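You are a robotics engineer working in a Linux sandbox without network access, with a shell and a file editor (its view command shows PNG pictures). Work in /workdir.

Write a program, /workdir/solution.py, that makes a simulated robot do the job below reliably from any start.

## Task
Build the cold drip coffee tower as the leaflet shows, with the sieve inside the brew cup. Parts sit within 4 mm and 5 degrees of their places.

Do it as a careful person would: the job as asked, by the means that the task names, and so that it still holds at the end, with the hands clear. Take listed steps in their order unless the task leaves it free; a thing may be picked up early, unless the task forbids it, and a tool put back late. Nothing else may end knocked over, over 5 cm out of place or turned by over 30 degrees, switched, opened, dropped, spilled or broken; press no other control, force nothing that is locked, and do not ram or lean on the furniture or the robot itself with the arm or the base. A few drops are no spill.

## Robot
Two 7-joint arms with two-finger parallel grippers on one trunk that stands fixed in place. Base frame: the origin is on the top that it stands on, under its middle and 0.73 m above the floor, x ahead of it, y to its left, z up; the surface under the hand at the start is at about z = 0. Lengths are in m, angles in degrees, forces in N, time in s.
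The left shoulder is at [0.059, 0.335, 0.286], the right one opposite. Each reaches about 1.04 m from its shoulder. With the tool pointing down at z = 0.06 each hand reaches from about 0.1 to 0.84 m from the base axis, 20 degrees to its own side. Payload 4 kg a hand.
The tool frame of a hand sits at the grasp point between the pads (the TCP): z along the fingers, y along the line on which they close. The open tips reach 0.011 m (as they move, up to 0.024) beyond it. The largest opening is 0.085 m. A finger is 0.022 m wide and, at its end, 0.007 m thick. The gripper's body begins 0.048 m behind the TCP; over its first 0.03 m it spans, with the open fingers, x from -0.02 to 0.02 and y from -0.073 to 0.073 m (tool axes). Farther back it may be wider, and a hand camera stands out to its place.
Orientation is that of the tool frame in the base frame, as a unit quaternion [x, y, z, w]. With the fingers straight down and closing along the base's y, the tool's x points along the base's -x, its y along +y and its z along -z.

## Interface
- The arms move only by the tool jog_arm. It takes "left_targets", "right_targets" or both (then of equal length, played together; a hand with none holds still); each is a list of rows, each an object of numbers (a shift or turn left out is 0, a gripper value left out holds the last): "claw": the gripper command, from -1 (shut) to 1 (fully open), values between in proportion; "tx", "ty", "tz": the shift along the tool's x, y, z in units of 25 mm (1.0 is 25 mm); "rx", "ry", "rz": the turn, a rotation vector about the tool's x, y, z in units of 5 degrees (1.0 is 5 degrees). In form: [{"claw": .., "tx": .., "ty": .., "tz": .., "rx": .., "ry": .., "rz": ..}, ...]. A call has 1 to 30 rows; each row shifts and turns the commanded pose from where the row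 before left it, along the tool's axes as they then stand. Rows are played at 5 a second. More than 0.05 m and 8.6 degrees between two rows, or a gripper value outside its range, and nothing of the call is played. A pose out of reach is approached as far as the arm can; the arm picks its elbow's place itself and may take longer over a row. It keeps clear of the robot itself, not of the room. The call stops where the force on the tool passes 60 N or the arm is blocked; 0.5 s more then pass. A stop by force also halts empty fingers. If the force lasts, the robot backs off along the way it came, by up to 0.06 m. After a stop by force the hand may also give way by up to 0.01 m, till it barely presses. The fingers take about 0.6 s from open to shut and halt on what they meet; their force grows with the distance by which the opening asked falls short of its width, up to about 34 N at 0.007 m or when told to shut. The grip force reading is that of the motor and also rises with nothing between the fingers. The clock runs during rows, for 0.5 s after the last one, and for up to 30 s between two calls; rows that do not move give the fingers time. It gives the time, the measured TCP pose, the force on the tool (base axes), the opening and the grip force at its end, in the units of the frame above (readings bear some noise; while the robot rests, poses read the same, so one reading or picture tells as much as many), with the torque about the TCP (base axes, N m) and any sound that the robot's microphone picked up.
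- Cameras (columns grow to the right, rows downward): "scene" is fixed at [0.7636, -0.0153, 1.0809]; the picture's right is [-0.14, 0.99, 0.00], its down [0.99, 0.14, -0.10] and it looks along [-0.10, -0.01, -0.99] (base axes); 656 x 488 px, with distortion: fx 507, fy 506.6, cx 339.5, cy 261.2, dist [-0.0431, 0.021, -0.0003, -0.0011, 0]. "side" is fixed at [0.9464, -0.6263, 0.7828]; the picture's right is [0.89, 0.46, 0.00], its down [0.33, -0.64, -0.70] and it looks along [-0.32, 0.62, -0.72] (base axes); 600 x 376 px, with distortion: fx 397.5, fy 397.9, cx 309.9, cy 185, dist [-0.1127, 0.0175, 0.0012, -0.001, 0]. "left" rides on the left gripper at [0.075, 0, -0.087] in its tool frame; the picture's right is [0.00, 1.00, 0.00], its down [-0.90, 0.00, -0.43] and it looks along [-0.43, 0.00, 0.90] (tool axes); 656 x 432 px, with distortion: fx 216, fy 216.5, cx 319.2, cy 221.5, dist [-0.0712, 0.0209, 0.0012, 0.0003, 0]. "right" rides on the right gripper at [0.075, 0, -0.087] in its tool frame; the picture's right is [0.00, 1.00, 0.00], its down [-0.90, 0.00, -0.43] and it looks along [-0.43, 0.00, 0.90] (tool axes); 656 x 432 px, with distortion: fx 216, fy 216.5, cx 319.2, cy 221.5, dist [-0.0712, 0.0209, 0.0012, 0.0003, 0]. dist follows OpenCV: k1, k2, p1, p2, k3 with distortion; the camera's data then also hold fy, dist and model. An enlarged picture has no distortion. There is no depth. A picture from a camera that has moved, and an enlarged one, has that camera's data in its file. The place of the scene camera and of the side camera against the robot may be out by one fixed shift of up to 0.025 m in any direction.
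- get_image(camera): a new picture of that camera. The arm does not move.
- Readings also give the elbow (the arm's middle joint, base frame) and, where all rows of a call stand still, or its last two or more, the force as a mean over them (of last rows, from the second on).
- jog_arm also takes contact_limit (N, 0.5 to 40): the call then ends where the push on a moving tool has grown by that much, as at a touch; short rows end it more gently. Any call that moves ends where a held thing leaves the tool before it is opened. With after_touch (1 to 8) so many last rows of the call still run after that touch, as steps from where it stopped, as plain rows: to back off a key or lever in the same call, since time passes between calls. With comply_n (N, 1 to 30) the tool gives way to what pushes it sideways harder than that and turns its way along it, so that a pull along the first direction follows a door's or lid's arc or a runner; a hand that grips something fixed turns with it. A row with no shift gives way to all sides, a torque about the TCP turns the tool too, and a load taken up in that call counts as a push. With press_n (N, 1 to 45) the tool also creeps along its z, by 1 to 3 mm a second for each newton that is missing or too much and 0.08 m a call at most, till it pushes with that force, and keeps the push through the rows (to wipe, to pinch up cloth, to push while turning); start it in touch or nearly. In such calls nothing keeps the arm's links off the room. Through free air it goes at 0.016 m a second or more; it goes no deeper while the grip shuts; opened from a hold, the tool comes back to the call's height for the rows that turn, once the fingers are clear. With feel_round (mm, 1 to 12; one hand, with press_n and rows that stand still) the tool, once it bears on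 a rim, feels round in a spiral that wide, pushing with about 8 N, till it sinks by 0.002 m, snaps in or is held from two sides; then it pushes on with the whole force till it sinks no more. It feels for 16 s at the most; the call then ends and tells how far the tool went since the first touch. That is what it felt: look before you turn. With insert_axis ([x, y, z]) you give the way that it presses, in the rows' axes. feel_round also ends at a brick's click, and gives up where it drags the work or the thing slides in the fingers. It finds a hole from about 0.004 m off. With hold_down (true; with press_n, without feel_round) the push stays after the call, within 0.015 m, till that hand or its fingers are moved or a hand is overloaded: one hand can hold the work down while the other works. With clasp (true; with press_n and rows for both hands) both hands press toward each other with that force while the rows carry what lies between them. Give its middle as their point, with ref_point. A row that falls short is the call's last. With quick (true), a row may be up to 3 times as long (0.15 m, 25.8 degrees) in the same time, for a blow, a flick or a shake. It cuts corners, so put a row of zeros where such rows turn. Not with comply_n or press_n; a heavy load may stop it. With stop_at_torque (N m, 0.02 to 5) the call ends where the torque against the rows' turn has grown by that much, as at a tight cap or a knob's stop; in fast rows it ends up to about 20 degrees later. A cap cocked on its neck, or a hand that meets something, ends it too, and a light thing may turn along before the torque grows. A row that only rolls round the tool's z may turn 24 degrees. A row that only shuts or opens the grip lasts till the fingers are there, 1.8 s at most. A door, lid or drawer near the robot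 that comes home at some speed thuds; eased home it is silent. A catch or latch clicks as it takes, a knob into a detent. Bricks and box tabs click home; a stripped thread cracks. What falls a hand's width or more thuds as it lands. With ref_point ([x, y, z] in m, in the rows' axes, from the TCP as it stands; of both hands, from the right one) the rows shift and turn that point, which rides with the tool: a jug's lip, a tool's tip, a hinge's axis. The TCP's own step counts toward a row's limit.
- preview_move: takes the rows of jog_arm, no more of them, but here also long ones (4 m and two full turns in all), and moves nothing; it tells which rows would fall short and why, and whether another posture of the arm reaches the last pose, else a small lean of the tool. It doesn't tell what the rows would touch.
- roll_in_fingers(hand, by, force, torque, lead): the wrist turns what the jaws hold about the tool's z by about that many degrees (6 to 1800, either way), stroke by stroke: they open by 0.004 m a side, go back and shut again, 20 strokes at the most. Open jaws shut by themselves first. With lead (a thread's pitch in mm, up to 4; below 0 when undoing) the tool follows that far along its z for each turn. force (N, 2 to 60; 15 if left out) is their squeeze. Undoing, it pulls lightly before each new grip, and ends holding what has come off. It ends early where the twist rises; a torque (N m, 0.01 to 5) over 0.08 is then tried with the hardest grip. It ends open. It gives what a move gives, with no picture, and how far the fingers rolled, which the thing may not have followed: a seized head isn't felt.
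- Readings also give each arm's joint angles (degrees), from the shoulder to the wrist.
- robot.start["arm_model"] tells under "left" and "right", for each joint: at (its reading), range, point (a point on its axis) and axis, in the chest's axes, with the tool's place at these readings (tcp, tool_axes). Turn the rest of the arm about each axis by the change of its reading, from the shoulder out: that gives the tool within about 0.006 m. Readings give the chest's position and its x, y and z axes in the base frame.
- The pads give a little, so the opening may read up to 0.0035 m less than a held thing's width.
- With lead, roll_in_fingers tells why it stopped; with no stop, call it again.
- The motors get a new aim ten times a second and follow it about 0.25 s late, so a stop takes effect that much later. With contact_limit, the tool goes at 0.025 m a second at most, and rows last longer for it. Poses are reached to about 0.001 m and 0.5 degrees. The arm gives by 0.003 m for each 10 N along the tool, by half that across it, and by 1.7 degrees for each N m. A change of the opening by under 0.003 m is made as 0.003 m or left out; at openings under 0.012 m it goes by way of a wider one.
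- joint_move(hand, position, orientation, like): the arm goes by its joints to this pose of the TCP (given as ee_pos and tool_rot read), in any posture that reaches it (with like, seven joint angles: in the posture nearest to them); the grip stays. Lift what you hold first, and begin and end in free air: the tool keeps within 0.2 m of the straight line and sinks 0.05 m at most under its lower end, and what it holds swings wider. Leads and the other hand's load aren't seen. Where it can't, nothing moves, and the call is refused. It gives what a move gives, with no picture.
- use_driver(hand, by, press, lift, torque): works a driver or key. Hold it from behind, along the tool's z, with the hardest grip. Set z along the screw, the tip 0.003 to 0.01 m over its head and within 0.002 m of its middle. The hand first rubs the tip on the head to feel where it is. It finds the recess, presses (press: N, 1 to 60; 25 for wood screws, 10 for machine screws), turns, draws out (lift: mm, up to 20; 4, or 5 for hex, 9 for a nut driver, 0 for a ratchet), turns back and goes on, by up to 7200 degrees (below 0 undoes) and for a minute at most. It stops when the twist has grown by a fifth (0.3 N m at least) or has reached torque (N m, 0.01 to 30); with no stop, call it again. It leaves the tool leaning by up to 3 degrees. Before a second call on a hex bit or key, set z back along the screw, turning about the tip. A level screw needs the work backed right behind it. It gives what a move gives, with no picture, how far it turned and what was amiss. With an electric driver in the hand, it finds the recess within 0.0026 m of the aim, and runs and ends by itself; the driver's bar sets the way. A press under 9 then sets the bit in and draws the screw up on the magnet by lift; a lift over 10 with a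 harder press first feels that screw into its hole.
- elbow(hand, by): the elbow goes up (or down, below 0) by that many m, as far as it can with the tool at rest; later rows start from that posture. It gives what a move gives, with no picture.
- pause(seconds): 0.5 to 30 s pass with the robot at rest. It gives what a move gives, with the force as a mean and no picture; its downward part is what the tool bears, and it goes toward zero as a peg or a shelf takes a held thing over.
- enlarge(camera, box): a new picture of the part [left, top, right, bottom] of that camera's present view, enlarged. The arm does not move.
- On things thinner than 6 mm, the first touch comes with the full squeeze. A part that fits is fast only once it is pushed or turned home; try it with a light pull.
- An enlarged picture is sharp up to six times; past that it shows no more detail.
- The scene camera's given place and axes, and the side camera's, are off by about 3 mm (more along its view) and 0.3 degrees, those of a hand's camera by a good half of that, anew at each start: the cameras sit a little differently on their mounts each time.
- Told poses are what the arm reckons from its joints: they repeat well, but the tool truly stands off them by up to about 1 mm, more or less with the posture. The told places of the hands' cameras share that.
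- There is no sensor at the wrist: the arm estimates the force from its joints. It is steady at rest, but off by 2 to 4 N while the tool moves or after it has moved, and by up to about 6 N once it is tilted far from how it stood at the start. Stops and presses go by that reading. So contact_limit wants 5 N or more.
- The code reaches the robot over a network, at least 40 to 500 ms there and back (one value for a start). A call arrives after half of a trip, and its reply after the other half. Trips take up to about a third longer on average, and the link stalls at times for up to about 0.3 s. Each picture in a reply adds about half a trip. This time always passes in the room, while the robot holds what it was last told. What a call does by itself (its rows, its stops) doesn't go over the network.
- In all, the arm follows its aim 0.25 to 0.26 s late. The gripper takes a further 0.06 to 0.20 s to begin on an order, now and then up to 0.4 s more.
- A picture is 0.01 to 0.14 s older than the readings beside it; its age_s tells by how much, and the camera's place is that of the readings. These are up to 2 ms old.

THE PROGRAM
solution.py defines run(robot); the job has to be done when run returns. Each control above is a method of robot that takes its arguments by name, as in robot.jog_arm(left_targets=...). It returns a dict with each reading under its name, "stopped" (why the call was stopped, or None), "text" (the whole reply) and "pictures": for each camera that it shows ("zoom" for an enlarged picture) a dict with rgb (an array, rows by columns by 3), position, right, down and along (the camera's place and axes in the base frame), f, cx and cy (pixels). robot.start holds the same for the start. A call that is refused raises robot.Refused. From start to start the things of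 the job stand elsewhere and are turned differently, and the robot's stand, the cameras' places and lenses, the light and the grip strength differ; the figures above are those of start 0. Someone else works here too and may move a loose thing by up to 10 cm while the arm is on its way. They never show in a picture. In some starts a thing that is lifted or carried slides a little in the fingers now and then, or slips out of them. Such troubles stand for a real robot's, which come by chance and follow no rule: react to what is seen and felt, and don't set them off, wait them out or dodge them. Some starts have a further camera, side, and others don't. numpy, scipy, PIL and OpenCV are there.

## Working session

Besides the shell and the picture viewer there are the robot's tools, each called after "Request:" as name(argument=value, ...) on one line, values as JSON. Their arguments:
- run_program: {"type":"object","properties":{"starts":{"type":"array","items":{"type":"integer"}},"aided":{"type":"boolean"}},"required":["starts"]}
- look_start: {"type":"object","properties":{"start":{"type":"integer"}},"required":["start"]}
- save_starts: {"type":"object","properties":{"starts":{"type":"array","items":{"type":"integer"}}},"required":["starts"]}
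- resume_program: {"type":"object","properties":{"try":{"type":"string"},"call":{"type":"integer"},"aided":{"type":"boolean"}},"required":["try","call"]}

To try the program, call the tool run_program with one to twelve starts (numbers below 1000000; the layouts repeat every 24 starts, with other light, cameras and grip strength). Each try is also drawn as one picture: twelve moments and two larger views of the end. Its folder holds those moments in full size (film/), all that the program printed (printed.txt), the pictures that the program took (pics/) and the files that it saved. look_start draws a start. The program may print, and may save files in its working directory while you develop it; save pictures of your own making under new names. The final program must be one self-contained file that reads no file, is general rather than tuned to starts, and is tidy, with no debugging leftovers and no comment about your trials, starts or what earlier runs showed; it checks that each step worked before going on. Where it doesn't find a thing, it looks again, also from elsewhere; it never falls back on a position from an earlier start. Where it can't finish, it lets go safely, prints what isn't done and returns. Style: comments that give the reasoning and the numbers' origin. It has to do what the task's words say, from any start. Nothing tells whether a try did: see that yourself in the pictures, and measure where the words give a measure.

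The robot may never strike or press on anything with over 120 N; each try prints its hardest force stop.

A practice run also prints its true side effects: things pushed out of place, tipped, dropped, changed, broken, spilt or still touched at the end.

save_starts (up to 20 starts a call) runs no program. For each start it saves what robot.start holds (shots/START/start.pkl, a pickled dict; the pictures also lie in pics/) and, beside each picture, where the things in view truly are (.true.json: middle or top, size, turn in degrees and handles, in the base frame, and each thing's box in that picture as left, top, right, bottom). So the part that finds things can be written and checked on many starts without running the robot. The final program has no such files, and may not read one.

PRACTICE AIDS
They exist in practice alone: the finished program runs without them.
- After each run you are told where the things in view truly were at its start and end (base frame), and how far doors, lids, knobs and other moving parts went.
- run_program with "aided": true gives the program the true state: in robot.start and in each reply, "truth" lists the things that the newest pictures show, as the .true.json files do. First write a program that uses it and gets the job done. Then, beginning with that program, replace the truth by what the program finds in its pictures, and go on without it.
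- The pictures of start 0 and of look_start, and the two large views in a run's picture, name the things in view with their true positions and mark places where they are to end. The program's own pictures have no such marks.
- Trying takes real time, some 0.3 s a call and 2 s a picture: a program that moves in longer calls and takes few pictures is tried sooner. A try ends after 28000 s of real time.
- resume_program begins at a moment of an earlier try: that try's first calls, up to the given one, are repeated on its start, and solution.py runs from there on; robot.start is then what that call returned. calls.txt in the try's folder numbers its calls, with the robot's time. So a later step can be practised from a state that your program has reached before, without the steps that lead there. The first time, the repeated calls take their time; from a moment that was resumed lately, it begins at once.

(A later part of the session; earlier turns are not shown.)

```bash
cd /workdir; sed -n 300,600p src/g_job.py
```

```text
        What the views agree on is taken to be a move of the tower itself, which is returned.
        """
        tower, others = self.table.tower, self.table.things(*self.table.tower)
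        about = tower[0].middle
        found, _ = locate_together(views, tower, others, spans((5, 5, 0)), leeway(tower[0], (1, 1, 1), 0, 0.3), count=1)
        found = [Thing(thing.shape, thing.pose.raised_to(known.pose.p[2])) for thing, known in zip(found, tower)]
        for view in views:
            # A hand that is tilted far may be half a degree off its told pose, which makes 3 mm at the tower.
            across = spans((4, 4, 0), R=view.pose.R)
            seen, _ = locate_together([view], found, others, across, spans((0.7, 0.7, 1)), count=1, trust=0.08)
            view.shift = found[0].middle - seen[0].middle
        if agreement(views, found, others) < least:
            raise Upset("the tower is not where it was seen")
        moved = found[0].middle - about
        self.table.move_tower(found, norm(moved) > 3.5 * MM or all(thing.shape is not RING for thing in tower))
        return moved

    def sight(self, arm, thing, place, shift, lean):
        """Measures the part with both hands' cameras; it may be so far out (mm, degrees). Tells whether it was seen."""
        table = self.table
        anchors = table.tower if place.support in table.tower else []
        near = np.concatenate([thing.surroundings(shift * MM)] + [anchor.skin for anchor in anchors])
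        near = near[(norm(near - place.pose.p - UP * place.entry) < 0.09) | (np.arange(len(near)) < len(thing.skin))]
        views = [one.look(near, [self.plan.other(one).hand]) for one in (arm, self.plan.other(arm))]
        moved = self.register(views) if anchors else 0
        if arm.load:
            # Between the pads a part can slide and swing, but hardly move across them. A ring's rim has more play.
            guess, ring = arm.pinched(thing), lean / 3 if thing.shape.holes else 0
            coarse = spans((shift, 2, shift), (ring, lean, ring), arm.pose.R)
            fine = spans((1.5, 1, 1.5), (2, 2, 2) if ring else (0.7, 2, 0.7), arm.pose.R)
        else:
            guess = Thing(thing.shape, thing.pose.shifted(moved))
            coarse, fine = leeway(guess, (shift, shift, shift), lean), leeway(guess, (1.5, 1.5, 1.5), 2, 2)
        # Little shows of a part that is down in its place, and that little fits many poses nearly as well.
        trust = 0.15 if norm(thing.pose.p - place.pose.p) < place.drop + 4 * MM else 0.04
        found, value = locate(views, guess, table.things(thing), coarse, fine, trust=trust)
        seen = value > LIKELY if arm.load else likeness(views, found, table.things(thing)) > SEATED
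        if seen:
            thing.pose = found.pose
            if arm.load:
                arm.in_hand = arm.pose.inverse() * thing.pose
        return seen

    @staticmethod
    def seat(thing, place):
        """The thing's pose at the place, turned about its axis as little as it may be."""
        seat = place.pose
        R = turn(swing(thing.pose.axis, seat.axis)) @ thing.pose.R
        if thing.shape.holes:
            R = seat.R @ turn(UP * 120 * DEG * np.round(turn_between(seat.R, R)[2] / (120 * DEG)))
        return Pose(seat.p, R)

    def miss(self, thing, place, lift):
        """How far any point of the thing is from where it would be so high over its seat."""
        return norm(thing.skin - self.seat(thing, place).shifted(UP * lift).at(thing.shape.skin)).max()

    def aim(self, arm, place, lift):
        return self.seat(arm.load, place).shifted(UP * lift) * arm.in_hand.inverse()

    def insert(self, arm, place, dither):
        """Lines the held part up just over its mouth and lowers it in. Tells whether it has got down to its seat."""
        thing, over = arm.load, place.entry + 6 * MM
        for _ in range(4):
            arm.move(self.aim(arm, place, over), 8 * MM, 1 * MM)
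            if not self.sight(arm, thing, place, 6, 5) and not self.sight(arm, thing, place, 22, 14):
                return False
            if self.miss(thing, place, over) < 2.5 * MM:
                break
        else:
            return False
        arm.move(self.aim(arm, place, over - 2 * MM).shifted(dither), within=0.6 * MM)
        left = arm.feel(self.aim(arm, place, place.drop).shifted(dither), 2 * MM)
        if self.sight(arm, thing, place, 5, 5):
            left = max(thing.middle[2] - place.pose.p[2] - place.drop - thing.shape.height / 2,
                       self.miss(thing, place, place.drop) - 2 * MM)
        return left < 3 * MM

    def let_go(self, arm, release):
        arm.load = None
        arm.grip(arm.held_width + 2 * release)
        arm.move(arm.pose.shifted(-arm.pose.axis * 25 * MM), 6 * MM)
        arm.move(arm.pose.shifted(-arm.pose.axis * (HOVER - 25 * MM)), 20 * MM)

    def goal(self, arm, place):
        """The tool's pose for letting go at the place. A part that cannot get there as it is held is put back."""
        thing = arm.load
        _, tool = self.plan.setting(arm, thing, arm.in_hand.inverse(), round(arm.held_width, 3), place)
        if tool is None:
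            self.put_back(arm)
            raise Trouble(f"the {thing.shape.name} was held badly")
        return tool

    def put(self, arm, place):
        """Sets the held part in its place, lets go and checks that it sits there."""
        thing, watcher = arm.load, self.plan.other(arm)
        tool = self.goal(arm, place)
        self.park(watcher)
        self.go(arm, tool.shifted(UP * (place.entry - place.drop + ARRIVAL)))
        self.go(watcher, self.plan.watch_pose(arm, place), 25 * MM)
        watcher.grip(WIDEST)
        # The later attempts are to the side by about a joint's play and chamfer, in case the pictures mislead.
        for dither in (np.zeros(3), np.zeros(3), *(1.2 * MM * around(3))):
            if not self.sight(arm, thing, place, 22, 14):
                raise Trouble(f"the {thing.shape.name} is not seen in the hand")
            if self.insert(arm, place, dither):
                break
            arm.move(arm.pose.shifted(UP * (place.pose.p[2] + place.entry + 15 * MM - thing.pose.p[2])), 6 * MM)
        else:
            raise Upset(f"the {thing.shape.name} does not go in")
        # The play of the joints would add up from storey to storey, so a part is eased toward the base's own axis.
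        off = (self.table.foot - thing.middle) * (1, 1, 0)
        if 0.6 * MM < norm(off) < 6 * MM:
            arm.move(arm.pose.shifted(unit(off) * min(norm(off), 2 * MM)))
        self.let_go(arm, place.release)
        self.check(arm, thing, place)

    def check(self, arm, thing, place):
        """Makes sure that the part sits in its place. The cup hides the sieve from all but a view from above."""
        seat = self.seat(thing, place)
        for attempt in range(3):
            thing.pose = seat
            if attempt:
                eyes = thing.middle + 0.3 * UP + 0.05 * attempt * around(8)
                self.go(arm, self.plan.vantage(arm, thing.middle, eyes, np.zeros(8)), 25 * MM)
            seen = self.sight(arm, thing, place, 4, 3) or self.sight(arm, thing, place, 12, 15)
            if seen and self.miss(thing, place, 0) < 3.5 * MM:
                # Of the measured pose only the play to the side is kept; the rest follows from what bears the part.
                thing.pose = Pose(np.r_[thing.middle[:2], place.pose.p[2]], place.pose.R)
                return
        raise Trouble(f"the {thing.shape.name} does not sit right") if seen else Lost(thing, "is not in its place")

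    def set_down(self, arm, tool):
        """Lowers the held part till it is borne, at about that pose of the tool. If that is in a hole, it feels round."""
        self.go(arm, tool.shifted(UP * 45 * MM))
        for dither in (np.zeros(3), *(3 * MM * around(6)), np.zeros(3)):
            arm.move(arm.pose.raised_to(tool.p[2] + 45 * MM), 8 * MM)
            arm.move(tool.shifted(dither + UP * 40 * MM), within=1 * MM)
            if arm.feel(tool.shifted(dither), 4 * MM) < 6 * MM:
                break
        self.let_go(arm, 4 * MM)

    def put_back(self, arm):
        """Sets the held part down where it was taken from or, if there is no way there, on a free spot as it is held."""
        try:
            self.set_down(arm, self.origin * arm.in_hand.inverse())
        except Trouble as trouble:
            spot = arm.load and not isinstance(trouble, Upset) and self.free_spot(arm.load, arm.load.pose.axis)
            if not spot:
                raise
            self.set_down(arm, arm.pose.shifted(spot.pose.p - arm.load.pose.p))

    # ---- the steps

    def holder(self):
        return next((arm for arm in self.arms if arm.load), None)

    def free_spot(self, thing, axis):
        """The roomiest place on the mat near the thing, within easy reach, for it to rest with its axis that way."""
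        low, high = self.table.mat
        resting = Thing(thing.shape, thing.shape.resting(thing.middle, axis, self.table.level))
        shifts = lattice(spans((200, 200, 0)), 20 * MM, 0)[:, :3]
        first, last = resting.box(10 * MM)
        shifts = shifts[np.all((first + shifts > low)[:, :2] & (last + shifts < high)[:, :2], 1)]
        room = self.table.clearance(shifts[:, None] + resting.skin, [thing])
        best = np.argmax(np.minimum(room, 30 * MM) - 0.05 * norm(shifts) - 0.1 * self.table.awkwardness(thing.middle + shifts))
        spot = Thing(thing.shape, resting.pose.shifted(shifts[best]))
        return Place(spot, (0, 0, 0), 0) if room[best] > 4 * MM else None

    def lay_ready(self, thing, place):
        """Sets the thing on the mat so that it can be taken to the place, if there is a way. Tells whether it has."""
        pose = thing.pose
        # It is to stand, or else to lie with its top toward the robot.
        for axis in [UP] * int(thing.shape.stands) + [thing.shape.lying(way) for way in around(8)[[4, 3, 5, 2, 6]]]:
            spot = self.free_spot(thing, axis)
            if spot is None:
                continue
            thing.pose = spot.pose
            onward = self.plan.choose([thing], place)
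            thing.pose = pose
            choice = onward and self.plan.choose([thing], spot)
            if choice:
                arm = self.take(choice, spot)
                self.set_down(arm, self.goal(arm, spot))
                return True
        return False

    def shove(self, thing):
        """Pushes a part that no grasp gets at into the open."""
        plan = self.plan.shoving(thing)
        if plan:
            arm, start, end = plan
            self.park(self.plan.other(arm))
            arm.grip(0)
            self.go(arm, start.shifted(-start.axis * HOVER))
            arm.move(start.shifted(-start.axis * 40 * MM), 15 * MM, 1 * MM)
            if arm.feel(start, 4 * MM) < 3 * MM:
                arm.feel(end, 4 * MM)
            arm.move(arm.pose.shifted(-arm.pose.axis * HOVER), 10 * MM)
            raise Lost(thing, "had to be pushed into the open")

    def bring(self, shape, place):
        """Brings a part of that shape to the place. If no one grasp suits both ends, it only makes it ready for that."""
        arm = self.holder()
        if arm and (arm.load.shape is not shape or self.failures % 3 == 0):
            self.put_back(arm)
        if not self.holder():
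            things = [thing for thing in self.table.loose if thing.shape is shape]
            if not things:
                raise Trouble(f"no {shape.name} is found")
            choice = self.plan.choose(things, place)
            if not choice:
                if not self.verify(things[0]):
                    raise Lost(things[0], "is not where it was seen")
                choice = self.plan.choose(things, place)
            if not choice:
                if not self.lay_ready(things[0], place):
                    self.shove(things[0])
                raise Trouble(f"the {shape.name} could not be taken as it lay")
            arm = self.take(choice, place)
        thing = arm.load
        self.put(arm, place)
        return thing

    def pick_up_reservoir(self):
        """A reservoir that is off its stand leans on other parts or may topple into the tower, so it is seen to first."""
        table, stand = self.table, self.table.stand
        for thing in [thing for thing in table.loose if thing.shape is RESERVOIR]:
            down = not thing.upright or any(arm.load is thing for arm in self.arms)
            off = stand and (down or norm(thing.pose.p - stand.pose.p) > STAND.radius)
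            if off and (self.verify(stand) or down):
                stand.pose = Pose(stand.pose.p).raised_to(table.level)
                self.bring(RESERVOIR, Place(stand, (0, 0, 1), 16))
                self.survey()
            elif down and len(table.tower) == 1 and not self.failures:
                self.lay_ready(thing, Place(table.tower[0], (0, 0, 210), 29))
                self.survey()

    def steps_left(self):
        return [step for step in STEPS if step not in self.table.seated]

    def next_step(self):
        step = self.steps_left()[0]
        shape, support, *figures = STEPS[step]
        if step <= 5 and self.failures < TRIES - 3:  # before the first ring roofs it in
            self.pick_up_reservoir()
        thing = self.bring(shape, Place(self.table.seated[support], *figures))
        self.table.loose.remove(thing)
        self.table.seated[step] = thing

    def build(self):
        """Takes stock and does the next step, over and over; so after any trouble it goes on from what it finds."""
        upset = False
        for _ in range(len(STEPS) * TRIES):
            try:
                if not self.table.tower:
                    self.get_ready()
                self.survey()
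                if upset or not self.steps_left():
                    self.audit()
                if not self.steps_left():
                    return
                self.next_step()
                upset, self.failures = False, 0
            except self.setbacks as trouble:
                print(f"Trouble: {trouble}.")
                if isinstance(trouble, Lost):
                    self.table.lose(trouble.thing)
                upset, self.failures = isinstance(trouble, Upset), self.failures + 1
                if self.failures == TRIES or isinstance(trouble, Wrecked):
                    return
            self.plan.whim = 0.7 * np.clip(self.failures - 1, 0, 4)

    def lower(self, arm):
        """Lowers the held part right where it is, till something bears it."""
        arm.feel(arm.pose.shifted(UP * (self.table.level - arm.load.skin[:, 2].min())), 4 * MM)
        self.let_go(arm, 4 * MM)

    def finish(self):
        """Lets go of what is still held, takes the hands clear and tells what is not done."""
        for action, arm in itertools.product((self.put_back, self.lower, self.park), self.arms):
            try:
                if self.table.tower and (arm.load or action == self.park):
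                    action(arm)
            except self.setbacks as trouble:
                print(f"Trouble: {trouble}.")
        undone = [STEPS[step][0].name for step in self.steps_left()]
        print("Not in place: " + ", ".join(undone) + "." if undone else "The tower is built.")


def run(robot):
    job = Job(robot)
    try:
        job.build()
    finally:
        job.finish()
```

```bash
cd /workdir; cat t48.py; cat devlib.py; cat ed.py; cat mk.sh; cat dev/hook.py; cat res.py; cat sm.py; ls runs | tail -40
```

```text
from devlib import *
def scene(mid=(0.632,0.02),head=None):
    job=snap('037_start249','step10'); T=job.table
    post=next(t for t in T.loose if t.shape is SHORT_POST)
    for a in job.arms:
        g=job.parking(a); a.readings[a.name+'_ee_pos']=g.p-a.camera.offset; a.readings[a.name+'_tool_rot']=Rotation.from_matrix(g.R).as_quat()
    return job,T,post
if __name__=='__main__':
    job,T,post=scene()
    pic=json.load(open('runs/042_start297/pics/694_zoom.json')); pic['rgb']=np.array(Image.open('runs/042_start297/pics/694_zoom.png').convert('RGB'))
    v=View(pic,job.arms[0].camera); v.camera.error=np.zeros(6); v.camera.offset=np.zeros(3)
    s=v.size[0]/420
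    ends=v.on_level(np.array([[1008-840,484-420],[1078-840,627-420]])*s,0.019); way=unit(ends[0]-ends[1]); print(ends,way)
    post.pose=SHORT_POST.resting(np.array([0.632,0.02,0]),way,T.level); print(desc(post),'gap',T.clearance(post.skin,[post]))
    t=time.time(); print(job.plan.shoving(post),time.time()-t)
    skin=hand_skin(0); tips=skin[skin[:,2]>fingertip(0)-MM]
    leans = turn(np.concatenate([lean * DEG * around(12) for lean in (10, 25, 40, 55)]))
    thing=post; table=T
    for heading in frame_on(UP, thing.pose.axis) @ spins(4).R:
        way, R = heading[:, 0], (leans[:, None] @ heading @ spins(4).R @ DOWN).reshape(-1, 3, 3)
        rear = thing.skin[thing.skin @ way < np.min(thing.skin @ way) + 4 * MM]
        tools = Pose(rear.mean(0) - way * 16 * MM - R[..., 2] * fingertip(0), R)
        tools = tools.shifted(np.outer(table.level + 1.6 * MM - tools.at(tips)[..., 2].min(1), UP))
        tools = tools[thing.gap(tools.at(skin)).min(1) > 2 * MM]
        print('way',way,'rear top',rear[:,2].max()-T.level,'tools',len(tools.p))
        for d in (20,40,70,100,130):
            push=way*d*MM; path = np.linspace(push / 8, push, 8)[:, None] + thing.skin
            ways = [share * push - back * tools.axis for share in (0, 0.5, 1) for back in (0, HOVER)]
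            print('   ',d,'room %.1f %.1f'%(T.clearance(path,[thing]).min()*1e3,T.clearance(path,[thing,*T.fixtures]).min()*1e3),[job.plan.easiest(a,tools,ways,skin,thing,10*MM,np.inf) for a in job.arms] if len(tools.p) else '')
import pickle,glob,json,sys,time,os
for f in sorted(glob.glob('/workdir/src/*.py')): exec(compile(open(f).read(),f,'exec'))
from PIL import Image,ImageDraw
np.set_printoptions(precision=4,suppress=True,linewidth=200)
def overlay(view,things,others=(),up=1,gamma=0.7,label='',sp=5):
    im=cv2.resize((view.rgb**gamma*255).astype(np.uint8),None,fx=up,fy=up,interpolation=cv2.INTER_CUBIC)
    if things:
        pts,tg=view.marks(things,others,sp); px=view.project(pts)
        m,_,w=view.misses(pts,tg,things[0].middle,2.5)
        for p,cc in zip(px,w):
            cv2.circle(im,tuple(np.round(((p+0.5)*up-0.5)*16).astype(int)),int(12*up**0.5),(0,0,255) if cc>0.4 else (255,0,0),-1,cv2.LINE_AA,4)
    cv2.putText(im,label,(3,14),0,0.5,(255,255,0),1)
    return im
def sheet(ims,cols,out='pics/m.png',maxw=2000):
    w=max(i.shape[1] for i in ims);h=max(i.shape[0] for i in ims)
    W=np.zeros((h*((len(ims)+cols-1)//cols),w*cols,3),np.uint8)
    for k,i in enumerate(ims): W[h*(k//cols):h*(k//cols)+i.shape[0],w*(k%cols):w*(k%cols)+i.shape[1]]=i
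    W=Image.fromarray(W)
    if W.width>maxw: W=W.resize((maxw,int(W.height*maxw/W.width)),Image.LANCZOS)
    W.save(out)
def fitcircle(views,thing,r,z,freez=True,reach=6,others=()):
    pose=thing.pose
    for rc in(reach,4,3,2,2):
        A=[];B=[]
        for v in views:
            w=around(90); P=pose.at(UP*z+r*w)
            # visibility is judged at the model's nearest corner
            c=thing.shape.outline[np.argmin(norm(thing.shape.outline-(r,z)))]
            ok=v.shows(pose.at(UP*c[1]+c[0]*w),[thing,*others])&v.frames(P)
            P=P[ok];w=w[ok]@pose.R.T
            if not len(P): continue
            m,S,W=v.misses(P,np.cross(pose.axis,w),pose.p,rc); g=S[:,:3]; W=np.sqrt(W)
            A.append(np.c_[(g*w).sum(1),g@pose.axis]*W[:,None]);B.append(m*W)
        if not A: return None
        A=np.concatenate(A);B=np.concatenate(B)
        if not freez: A[:,1]=0
        x=np.linalg.solve(A.T@A+np.eye(2)*1e5,A.T@B); r+=x[0];z+=x[1]
    return round(float(r*1000),2),round(float(z*1000),2),round(float(np.std(B-A@x)),2),len(B)

SHAPES={s.name:s for s in (BASE,CARAFE,LONG_POST,RING,CUP,SIEVE,DISH,SHORT_POST,RESERVOIR,LID,ROD,STAND,PEG,RACK,BLOCK,BARS)}
TRUE={'long post':LONG_POST,'short post':SHORT_POST,'wooden ring':RING,'small carafe':CARAFE,'steel brew cup':CUP,'coffee sieve':SIEVE,'white drip dish':DISH,'blue water reservoir':RESERVOIR,'reservoir lid':LID,'brass valve rod':ROD}
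class FakeRobot:
    def __init__(s,start): s.start=start
def shot(n,cam='scene',up=1):
    st=pickle.load(open(f'/workdir/shots/{n}/start.pkl','rb')); p=dict(st['pictures'][cam]); c=Camera(FakeRobot(st),cam)
    K=np.array([[p['f'],0,p['cx']],[0,p.get('fy',p['f']),p['cy']],[0,0,1]]); h,w=p['rgb'].shape[:2]
    N=np.array([[p['f']*up,0,(p['cx']+.5)*up-.5],[0,p['f']*up,(p['cy']+.5)*up-.5],[0,0,1]])
    m=cv2.initUndistortRectifyMap(K,np.array(p.get('dist',[0]*5),float),None,N,(int(w*up),int(h*up)),cv2.CV_32FC1)
    p.update(rgb=cv2.remap(np.asarray(p['rgb']),*m,cv2.INTER_CUBIC),f=N[0,0],cx=N[0,2],cy=N[1,2])
    truth=json.load(open(f'/workdir/shots/{n}/pics/000_{cam}.true.json'))['things']
    return View(p,c),truth,st
def true_things(truth):
    out=[]
    for t in truth:
        s=TRUE.get(t['name'])
        if s and t['tilt']<3: out.append(Thing(s,Pose((*t['centre'][:2],t['foot_top_z'][0]),turn(UP*np.pi))))
    return out
class Cam: pass
def th(t): return Thing(SHAPES[t[0]],Pose(t[1],t[2]))
def vw(d,cams=None):
    c=(cams or {}).get(d['name']) or Cam(); c.name=d['name']; c.error=d['error']; c.offset=d['offset']; c.mat=d['mat']
    hands=[]
    for p,R,lo,hi in d['hands']:
        h=Hand(Pose(p,R),0.05); h.low,h.high=lo,hi; hands.append(h)
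    p=dict(d['pic']); p['rgb']=cv2.imdecode(p['rgb'],cv2.IMREAD_UNCHANGED)
    v=View(p,c,hands); v.shift=d['shift']; return v
def load(path):
    d=pickle.load(open(glob.glob(path+'*')[0],'rb'))
    if 'views' in d: d['views']=[vw(v) for v in d['views']]
    for k in ('thing','found'):
        if k in d: d[k]=th(d[k])
    for k in ('others','before','tower','fixtures','loose','things','all'):
        if k in d: d[k]=[th(t) for t in d[k]]
    return d
def zoom(run,n,cam):
    p=json.load(open(f'/workdir/runs/{run}/pics/{n:03d}_zoom.json')); p={k:np.array(v) if isinstance(v,list) else v for k,v in p.items()}
    p['rgb']=np.array(Image.open(f'/workdir/runs/{run}/pics/{n:03d}_zoom.png').convert('RGB')); return View(p,cam)
def blank(name='left'):
    c=Cam(); c.name=name; c.error=np.zeros(6); c.offset=np.zeros(3); c.mat=np.array([.62,.66,.59]); return c
import io
class _Up(pickle.Unpickler):
    def find_class(self,m,n): return Trouble if n=='Refused' else super().find_class(m,n)
    def persistent_load(self, i):
        if i[0] == 'robot': return None
        if i[0] == 'refused': return Trouble
        if i[0] == 'zip': return np.frombuffer(__import__('zlib').decompress(i[1]),np.uint8).reshape(i[2])/np.float32(255)
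        if i[0] == 'image': return np.zeros(i[1], np.uint8)
        if i[0] == 'class': return globals()[i[1]]
        return next(s for s in globals().values() if isinstance(s, Shape) and s.name == i[1])
def snap(run,key):
    f=sorted(glob.glob(f'/workdir/runs/{run}/s*{key}*pkl'))[0]
    job=_Up(open(f,'rb')).load()
    vars(job.table).setdefault("back",0.42)
    if 'mat' in vars(job): job.table.mat = vars(job).pop('mat'); job.table.last_view, job.table.last_parts = job.table.first_view, job.table.first_parts
    for k,v in vars(Table()).items(): vars(job.table).setdefault(k,v)
    return job
def desc(t): return '%s %s tilt %.1f' % (t.shape.name, np.round(t.pose.p * 1000, 1), angle(t.pose.axis, UP) / DEG)
class ShotRobot:
    """enlarge() from the saved whole picture (blurrier than the real one)"""
    def __init__(s,n):
        s.start=pickle.load(open(f'/workdir/shots/{n}/start.pkl','rb')); s.truth=json.load(open(f'/workdir/shots/{n}/pics/000_scene.true.json'))['things']; s.Refused=Trouble
    def enlarge(s,camera,box):
        p=dict(s.start['pictures'][camera]); h,w=p['rgb'].shape[:2]; up=min(w/(box[2]-box[0]),h/(box[3]-box[1]))
        K=np.array([[p['f'],0,p['cx']],[0,p.get('fy',p['f']),p['cy']],[0,0,1]])
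        N=np.array([[p['f']*up,0,(p['cx']+.5-(box[0]+box[2])/2)*up+w/2-.5],[0,p['f']*up,(p['cy']+.5-(box[1]+box[3])/2)*up+h/2-.5],[0,0,1]])
        m=cv2.initUndistortRectifyMap(K,np.array(p.get('dist',[0]*5),float),None,N,(w,h),cv2.CV_32FC1)
        p.update(rgb=cv2.remap(np.asarray(p['rgb']),*m,cv2.INTER_CUBIC),f=N[0,0],cx=N[0,2],cy=N[1,2]); return dict(pictures=dict(zoom=p))
def sub(f,a,b,n=1):
    f='/workdir/src/'+f; s=open(f).read(); assert s.count(a)>=1,(f,a); assert n==0 or s.count(a)==n,(f,a,s.count(a)); open(f,'w').write(s.replace(a,b))
def between(f,a,b,new):
    f='/workdir/src/'+f; s=open(f).read(); assert s.count(a)==1,(f,a,s.count(a)); i=s.index(a); j=s.index(b,i); open(f,'w').write(s[:i]+new+s[j:])
#!/bin/bash
# mk.sh [extra files]: builds solution.py; with no argument the clean program
cd /workdir; cat src/*.py "$@" > solution.py; python -m py_compile solution.py


# ================= development hook (never in the final program)
import pickle as _pk, time as _tm, traceback as _tb, os as _os
_LOG = open('log.txt', 'w'); _S = dict(n=0, job=None, t0=_tm.time())
np.set_printoptions(precision=2, suppress=True, linewidth=200)
def log(*a):
    j = _S['job']; print('%6.1f' % (j.arms[0].readings['time_s'] if j else 0), *a, file=_LOG, flush=True)
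def _th(t):
    return (t.shape.name, np.array(t.pose.p), np.array(t.pose.R))
def _vw(v):
    return dict(pic=dict(rgb=cv2.imencode('.png', (v.rgb * 255 + 0.5).astype(np.uint8))[1], position=np.array(v.told.p), right=np.array(v.told.R[:, 0]), down=np.array(v.told.R[:, 1]),
                         along=np.array(v.told.R[:, 2]), f=v.f, cx=v.centre[0], cy=v.centre[1]), name=v.camera.name, error=v.camera.error.copy(), offset=np.array(v.camera.offset), mat=v.camera.mat,
                shift=np.array(v.shift), hands=[(np.array(h.pose.p), np.array(h.pose.R), h.low, h.high) for h in v.hands])
def _dump(tag, **kw):
    _S['n'] += 1; name = 'd%03d_%s.pkl' % (_S['n'], tag.replace(' ', '_'))
    _pk.dump(kw, open(name, 'wb')); return name
def _desc(t):
    return '%s %s tilt %.1f' % (t.shape.name, np.round(t.pose.p * 1000, 1), angle(t.pose.axis, UP) / DEG)
def _wrap(owner, name, after=None, before=None):
    old = owner[name] if isinstance(owner, dict) else getattr(owner, name)
    def new(*a, **k):
        t = _tm.process_time(); b = before(*a, **k) if before else None
        r = old(*a, **k)
        if after: after(r, b, _tm.process_time() - t, *a, **k)
        return r
    if isinstance(owner, dict): owner[name] = new
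    else: setattr(owner, name, new)
def _loc(r, b, dt, views, thing, others, coarse, fine, coloured=False, count=3, trust=0):
    if coloured: return
    n = _dump('loc_' + thing.shape.name, views=[_vw(v) for v in views], thing=_th(thing), found=_th(r[0]), others=[_th(o) for o in others], coarse=coarse, fine=fine)
    log('  locate', n[:4], _desc(r[0]), 'moved', (r[0].middle - thing.middle) * 1000, '%.1fdeg' % (norm(turn_between(thing.pose.R, r[0].pose.R)) / DEG), 'agr', np.array([agreement([v], [r[0]], others) for v in views]), 'shifts', *[v.shift * 1000 for v in views], '%.1fs' % dt)
_wrap(globals(), 'locate', _loc)
def _find(r, b, dt, self, shape, views, places, fallen=False):
    if not fallen: return
    n = _dump('find_' + shape.name, views=[_vw(v) for v in views], places=places, tower=[_th(t) for t in self.tower], fixtures=[_th(t) for t in self.fixtures], loose=[_th(t) for t in self.loose], level=self.level, truth=_S['truth'], changes=self.changes)
    log('FIND', n[:4], shape.name, '%.1fs' % dt, views[0].camera.name, 'changes', self.changes is not None and int(self.changes.sum()))
    for t, v in r[:5]: log('     ', _desc(t), '%.2f' % v, 'credit', self.credit(t))
_wrap(Table, 'find', _find)
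_wrap(Table, 'gather', lambda r, b, dt, self, views: (log('gather %.1fs' % dt, 'missing', [s.name for s in self.missing()], 'stand', self.stand and _desc(self.stand)), [log('   ', _desc(t), '%.2f' % likeness([best_view(views, t.middle)], t, self.things(t))) for t in self.loose]))
_wrap(Job, 'verify', lambda r, b, dt, self, t: log('  VERIFY', r, _desc(t)))
_wrap(Job, 'inspect', lambda r, b, dt, self, arm, t, h: log('  inspected', _desc(t), '%.2f' % r))
_wrap(Planner, 'shoving', lambda r, b, dt, self, t: log('SHOVE', _desc(t), r and (r[0].name, r[1].at(UP * fingertip(0)) * 1000, (r[2].p - r[1].p) * 1000, r[1].axis), '%.1fs' % dt))
def _confirm(r, b, dt, self, views, things):
    n = _dump('confirm', views=[_vw(v) for v in views], things=[_th(t) for t in things], all=[_th(t) for t in self.things()]) if r else '-'
    log('  confirm', n[:4], [(t.shape.name, round(float(likeness([best_view(views, t.middle)], t, self.things(t))), 2)) for t in things], 'ABSENT' * bool(r), [t.shape.name for t in r])
_wrap(Table, 'confirm', _confirm)
_wrap(globals(), 'calibrate', lambda r, b, dt, views, *a: log('calibrate', views[0].camera.name, _desc(r), views[0].camera.error[:3] * 1000, views[0].camera.error[3:] / DEG, np.array([agreement([v], [r], ()) for v in views]), *[v.shift * 1000 for v in views]))
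_wrap(Planner, 'choose', lambda r, b, dt, *a: log('CHOOSE', r and (r[0].name, _desc(r[1]), 'tilt %.0f' % (angle(r[2].pose.axis, -UP) / DEG), r[2].pose.p * 1000, 'slack', r[2].slack, 'cost %.2f' % r[2].cost), '%.1fs' % dt))
def _move(r, b, dt, self, goal, *a, **k):
    e = norm(self.pose.p - goal.p) * 1000
    j = np.array(self.readings[self.name + '_joint angles'])
    if _S.get('verbose') or e > 2 or np.any(np.abs(j) > (168, 120, 168, 142, 168, 114, 170)):
        log('    move', self.name, goal.p, 'err %.1f mm %.2f deg' % (e, norm(turn_between(self.pose.R, goal.R)) / DEG), 'j', j.round().astype(int), 'pred', np.round(np.array(self.posture(self.pose)[1:]) / DEG).astype(int), 'strain %.2f' % self.strain(self.pose))
_wrap(Arm, 'move', _move)
_wrap(Arm, 'feel', lambda r, b, dt, self, *a: log('  feel', self.name, 'left %.1f' % (r * 1000), 'F', np.array(self.readings[self.name + '_ft_force']), 'j', np.round(self.readings[self.name + '_joint angles']).astype(int), self.readings['stopped'] or ''))
_wrap(Arm, 'grip', lambda r, b, dt, self, w: log('  grip', self.name, '%.1f -> %.1f' % (w * 1000, self.opening * 1000), self.readings[self.name + '_gripper_force']))
def _jog(r, b, dt, self, *a, **k):
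    t = self.readings['text'].split('time_s')[0].strip()
    snd = [l for l in self.readings['text'].split('\n') if 'sound' in l.lower() or 'heard' in l.lower()]
    if len(t) > 2 or snd: log('    TEXT', t[:200], snd)
_wrap(Arm, 'jog', _jog)
_wrap(Planner, 'route', lambda r, b, dt, self, arm, goal: (dt > 3 or _S.get('verbose')) and log('    route', arm.name, len(r), '%.1fs' % dt))
_wrap(Job, 'insert', lambda r, b, dt, self, arm, place, d: log('  insert', r, 'miss %.1f' % (self.miss(arm.load, place, place.drop) * 1000)))
_wrap(Job, 'next_step', lambda r, b, dt, self: log('PLACED', _desc(self.table.tower[-1]), 'off', (self.table.tower[-1].middle - self.table.foot)[:2] * 1000, 'cpu %.0f real %.0f' % (dt, _tm.time() - _S['t0'])))
_old_trouble = Trouble.__init__
def _tr(self, msg): _old_trouble(self, msg); log('TROUBLE', msg)
Trouble.__init__ = _tr
def dev(job, robot):
    job.build(); job.finish()
# ---- snapshots for resume_program
import io as _io, base64 as _b64, zlib as _zl
class _Pk(_pk.Pickler):
    def persistent_id(self, o):
        if o is _S.get('robot'): return ('robot',)
        if o is _S['robot'].Refused: return ('refused',)
        if isinstance(o, np.ndarray) and o.dtype == np.float32 and o.ndim == 3: return ('zip', _zl.compress((np.clip(o, 0, 1) * 255 + 0.5).astype(np.uint8).tobytes()), o.shape)
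        if isinstance(o, Shape): return ('shape', o.name)
        if isinstance(o, type) and globals().get(o.__name__) is o: return ('class', o.__name__)
        if isinstance(o, np.ndarray) and o.dtype == np.uint8 and o.ndim == 3: return ('image', o.shape)
class _Up(_pk.Unpickler):
    def persistent_load(self, i):
        if i[0] == 'robot': return _S['robot']
        if i[0] == 'refused': return _S['robot'].Refused
        if i[0] == 'zip': return np.frombuffer(_zl.decompress(i[1]), np.uint8).reshape(i[2]) / np.float32(255)
        if i[0] == 'image': return np.zeros(i[1], np.uint8)
        if i[0] == 'class': return globals()[i[1]]
        return next(s for s in globals().values() if isinstance(s, Shape) and s.name == i[1])
def _snap(tag):
    f = _io.BytesIO(); _Pk(f).dump(_S['job']); name = 's%04d_%s.pkl' % (_S['calls'], tag.replace(' ', '_'))
    open(name, 'wb').write(f.getvalue()); log('SNAP', name)
_SEEN = {}
def _truth(tr):
    _S['truth'] = tr; j = _S['job']
    for t in (tr['things'] if isinstance(tr, dict) else tr):
        if t['name'] in ('green counter mat', 'platter'): continue
        c = np.array(t.get('centre', (0, 0, 0))); old = _SEEN.setdefault(t['name'], [])
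        if not any(norm(c - o) < 0.004 for o in old):
            old.append(c)
            if _S['calls'] > 12 and not any(norm(x.middle - c) < 0.004 for x in j.table.things()) and not any(a.load and norm(a.load.middle - c) < 0.004 for a in j.arms): log('      TRUTH', t['name'], c * 1000, 'tilt', t.get('tilt'))
class _Counted:
    def __init__(self, robot): self._r = robot; self.start = robot.start; self.Refused = robot.Refused
    def __getattr__(self, name):
        def call(**k):
            _S['calls'] += 1
            if _S.get('pending'): _truth(_S.pop('pending'))
            r = getattr(self._r, name)(**k)
            if r.get('truth'): _S['pending'] = r['truth']; _S['truth'] = r['truth']
            return r
        return call
_wrap(Job, 'next_step', lambda r, b, dt, self: _snap('step%d' % (len(self.table.tower) - 1)))
_wrap(Job, 'get_ready', lambda r, b, dt, self: _snap('ready'))
_wrap(Job, 'survey', None, lambda self: self.failures and _snap('survey'))
_RESUME = None
def run(robot):
    robot = _S['robot'] = _Counted(robot); _S['truth'] = robot.start.get('truth'); _S['calls'] = 0
    if _RESUME:
        _S['calls'] = _RESUME[0]; job = _Up(_io.BytesIO(_zl.decompress(_b64.b64decode(_RESUME[1])))).load()
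        fresh = Table()
        if 'tower' in vars(job.table): job.table.seated = dict(enumerate(vars(job.table).pop('tower')))
        if 'mat' in vars(job): job.table.mat = vars(job).pop('mat'); job.table.last_view, job.table.last_parts = job.table.first_view, job.table.first_parts
        for k, v in vars(fresh).items(): vars(job.table).setdefault(k, v)
    else:
        job = Job(robot)
    _S['job'] = job
    try:
        if _RESUME and 'survey' in _RESUME[2]:
            job.failures = min(job.failures, 1)
        dev(job, robot)
    except Exception:
        log(_tb.format_exc()); print(_tb.format_exc()[-1200:])
    import resource; log('END real %.0f rss %d MB' % (_tm.time() - _S['t0'], resource.getrusage(0).ru_maxrss / 1024))
_wrap(Arm, 'unwind', lambda r, b, dt, self, g: list(b) != list(self.readings[self.name + '_joint angles']) and log('TEXT UNWIND', self.name, b, self.readings[self.name + '_joint angles'], self.pose.p, self.readings['text'][:150]), lambda self, g: list(self.readings[self.name + '_joint angles']))
_wrap(Job, 'audit', lambda r, b, dt, self: log('AUDIT ok'), lambda self: log('AUDIT begins'))
import sys as _sys
_old_likeness = likeness
def likeness(views, thing, others):
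    r = _old_likeness(views, thing, others); who = _sys._getframe(1).f_code.co_name
    if who in ('audit', 'sight'): log('  LIKE', who, thing.shape.name, '%.2f' % r, 'agr %.2f' % agreement(views, [thing], others), 'marks', [len(v.marks([thing], others, 5)[0]) for v in views])
    return r
_wrap(Arm, 'raise_elbow', lambda r, b, dt, self: abs(b[0]) > 12 * DEG and log('    ELBOW', self.name, '%.0f -> %.0f' % (b[0] / DEG, self.swivel / DEG), 'tool moved %.1f mm %.2f deg' % (norm(self.pose.p - b[1].p) * 1000, norm(turn_between(b[1].R, self.pose.R)) / DEG), 'dt %.1f' % (self.readings['time_s'] - b[2]), self.readings['text'].split('time_s')[0].strip()[:100]), lambda self: (self.swivel, self.pose, self.readings['time_s']))
_wrap(Planner, 'way_out', lambda r, b, dt, self, arm: len(r) > 1 and log('  WAYOUT', [np.round((s.p - arm.pose.p) * 1000) for s in r], '%.1fs' % dt))
# res.py RUN call : builds a dev solution.py that resumes from that snapshot
import sys,glob,base64,zlib,os
f=glob.glob(f'/workdir/runs/{sys.argv[1]}/s{int(sys.argv[2]):04d}_*.pkl')[0]
open('/workdir/dev/resume.py','w').write('_RESUME = (%d, %r, %r)\n'%(int(sys.argv[2]),base64.b64encode(zlib.compress(open(f,'rb').read())),os.path.basename(f)))
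os.system('/workdir/mk.sh dev/hook.py dev/resume.py '+' '.join(sys.argv[3:])); print(f)
# sm.py RUN : compact summary of all starts of a run
import sys,glob,re,numpy as np
for d in sorted(glob.glob(f'/workdir/runs/{sys.argv[1]}_*'),key=lambda s:int(s.split('start')[-1])):
    try: L=open(d+'/log.txt').read().split('\n')
    except OSError: continue
    pl=[l for l in L if 'PLACED' in l]
    print('==',d.split('/')[-1],len(pl),'placed',[l for l in L if 'END' in l], 'insertFalse',sum('insert False' in l for l in L))
    last='ready'
    for l in L:
        if 'PLACED' in l: last=' '.join(l.split()[2:4]).split('[')[0]
        if re.search('TROUBLE|TEXT|Traceback|Error|insert False',l): print('   ',l[:150],'| after',last)
033_start229
034_start222
035_start222
036_start222
037_start243
037_start245
037_start246
037_start247
037_start249
037_start263
038_start264
038_start265
038_start266
038_start267
038_start268
038_start269
039_start270
039_start271
039_start272
039_start273
039_start274
039_start275
040_start276
040_start277
040_start279
040_start280
040_start281
041_start282
041_start283
041_start284
041_start285
041_start286
041_start302
042_start287
042_start288
042_start292
042_start294
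042_start297
042_start299
043_start288
```

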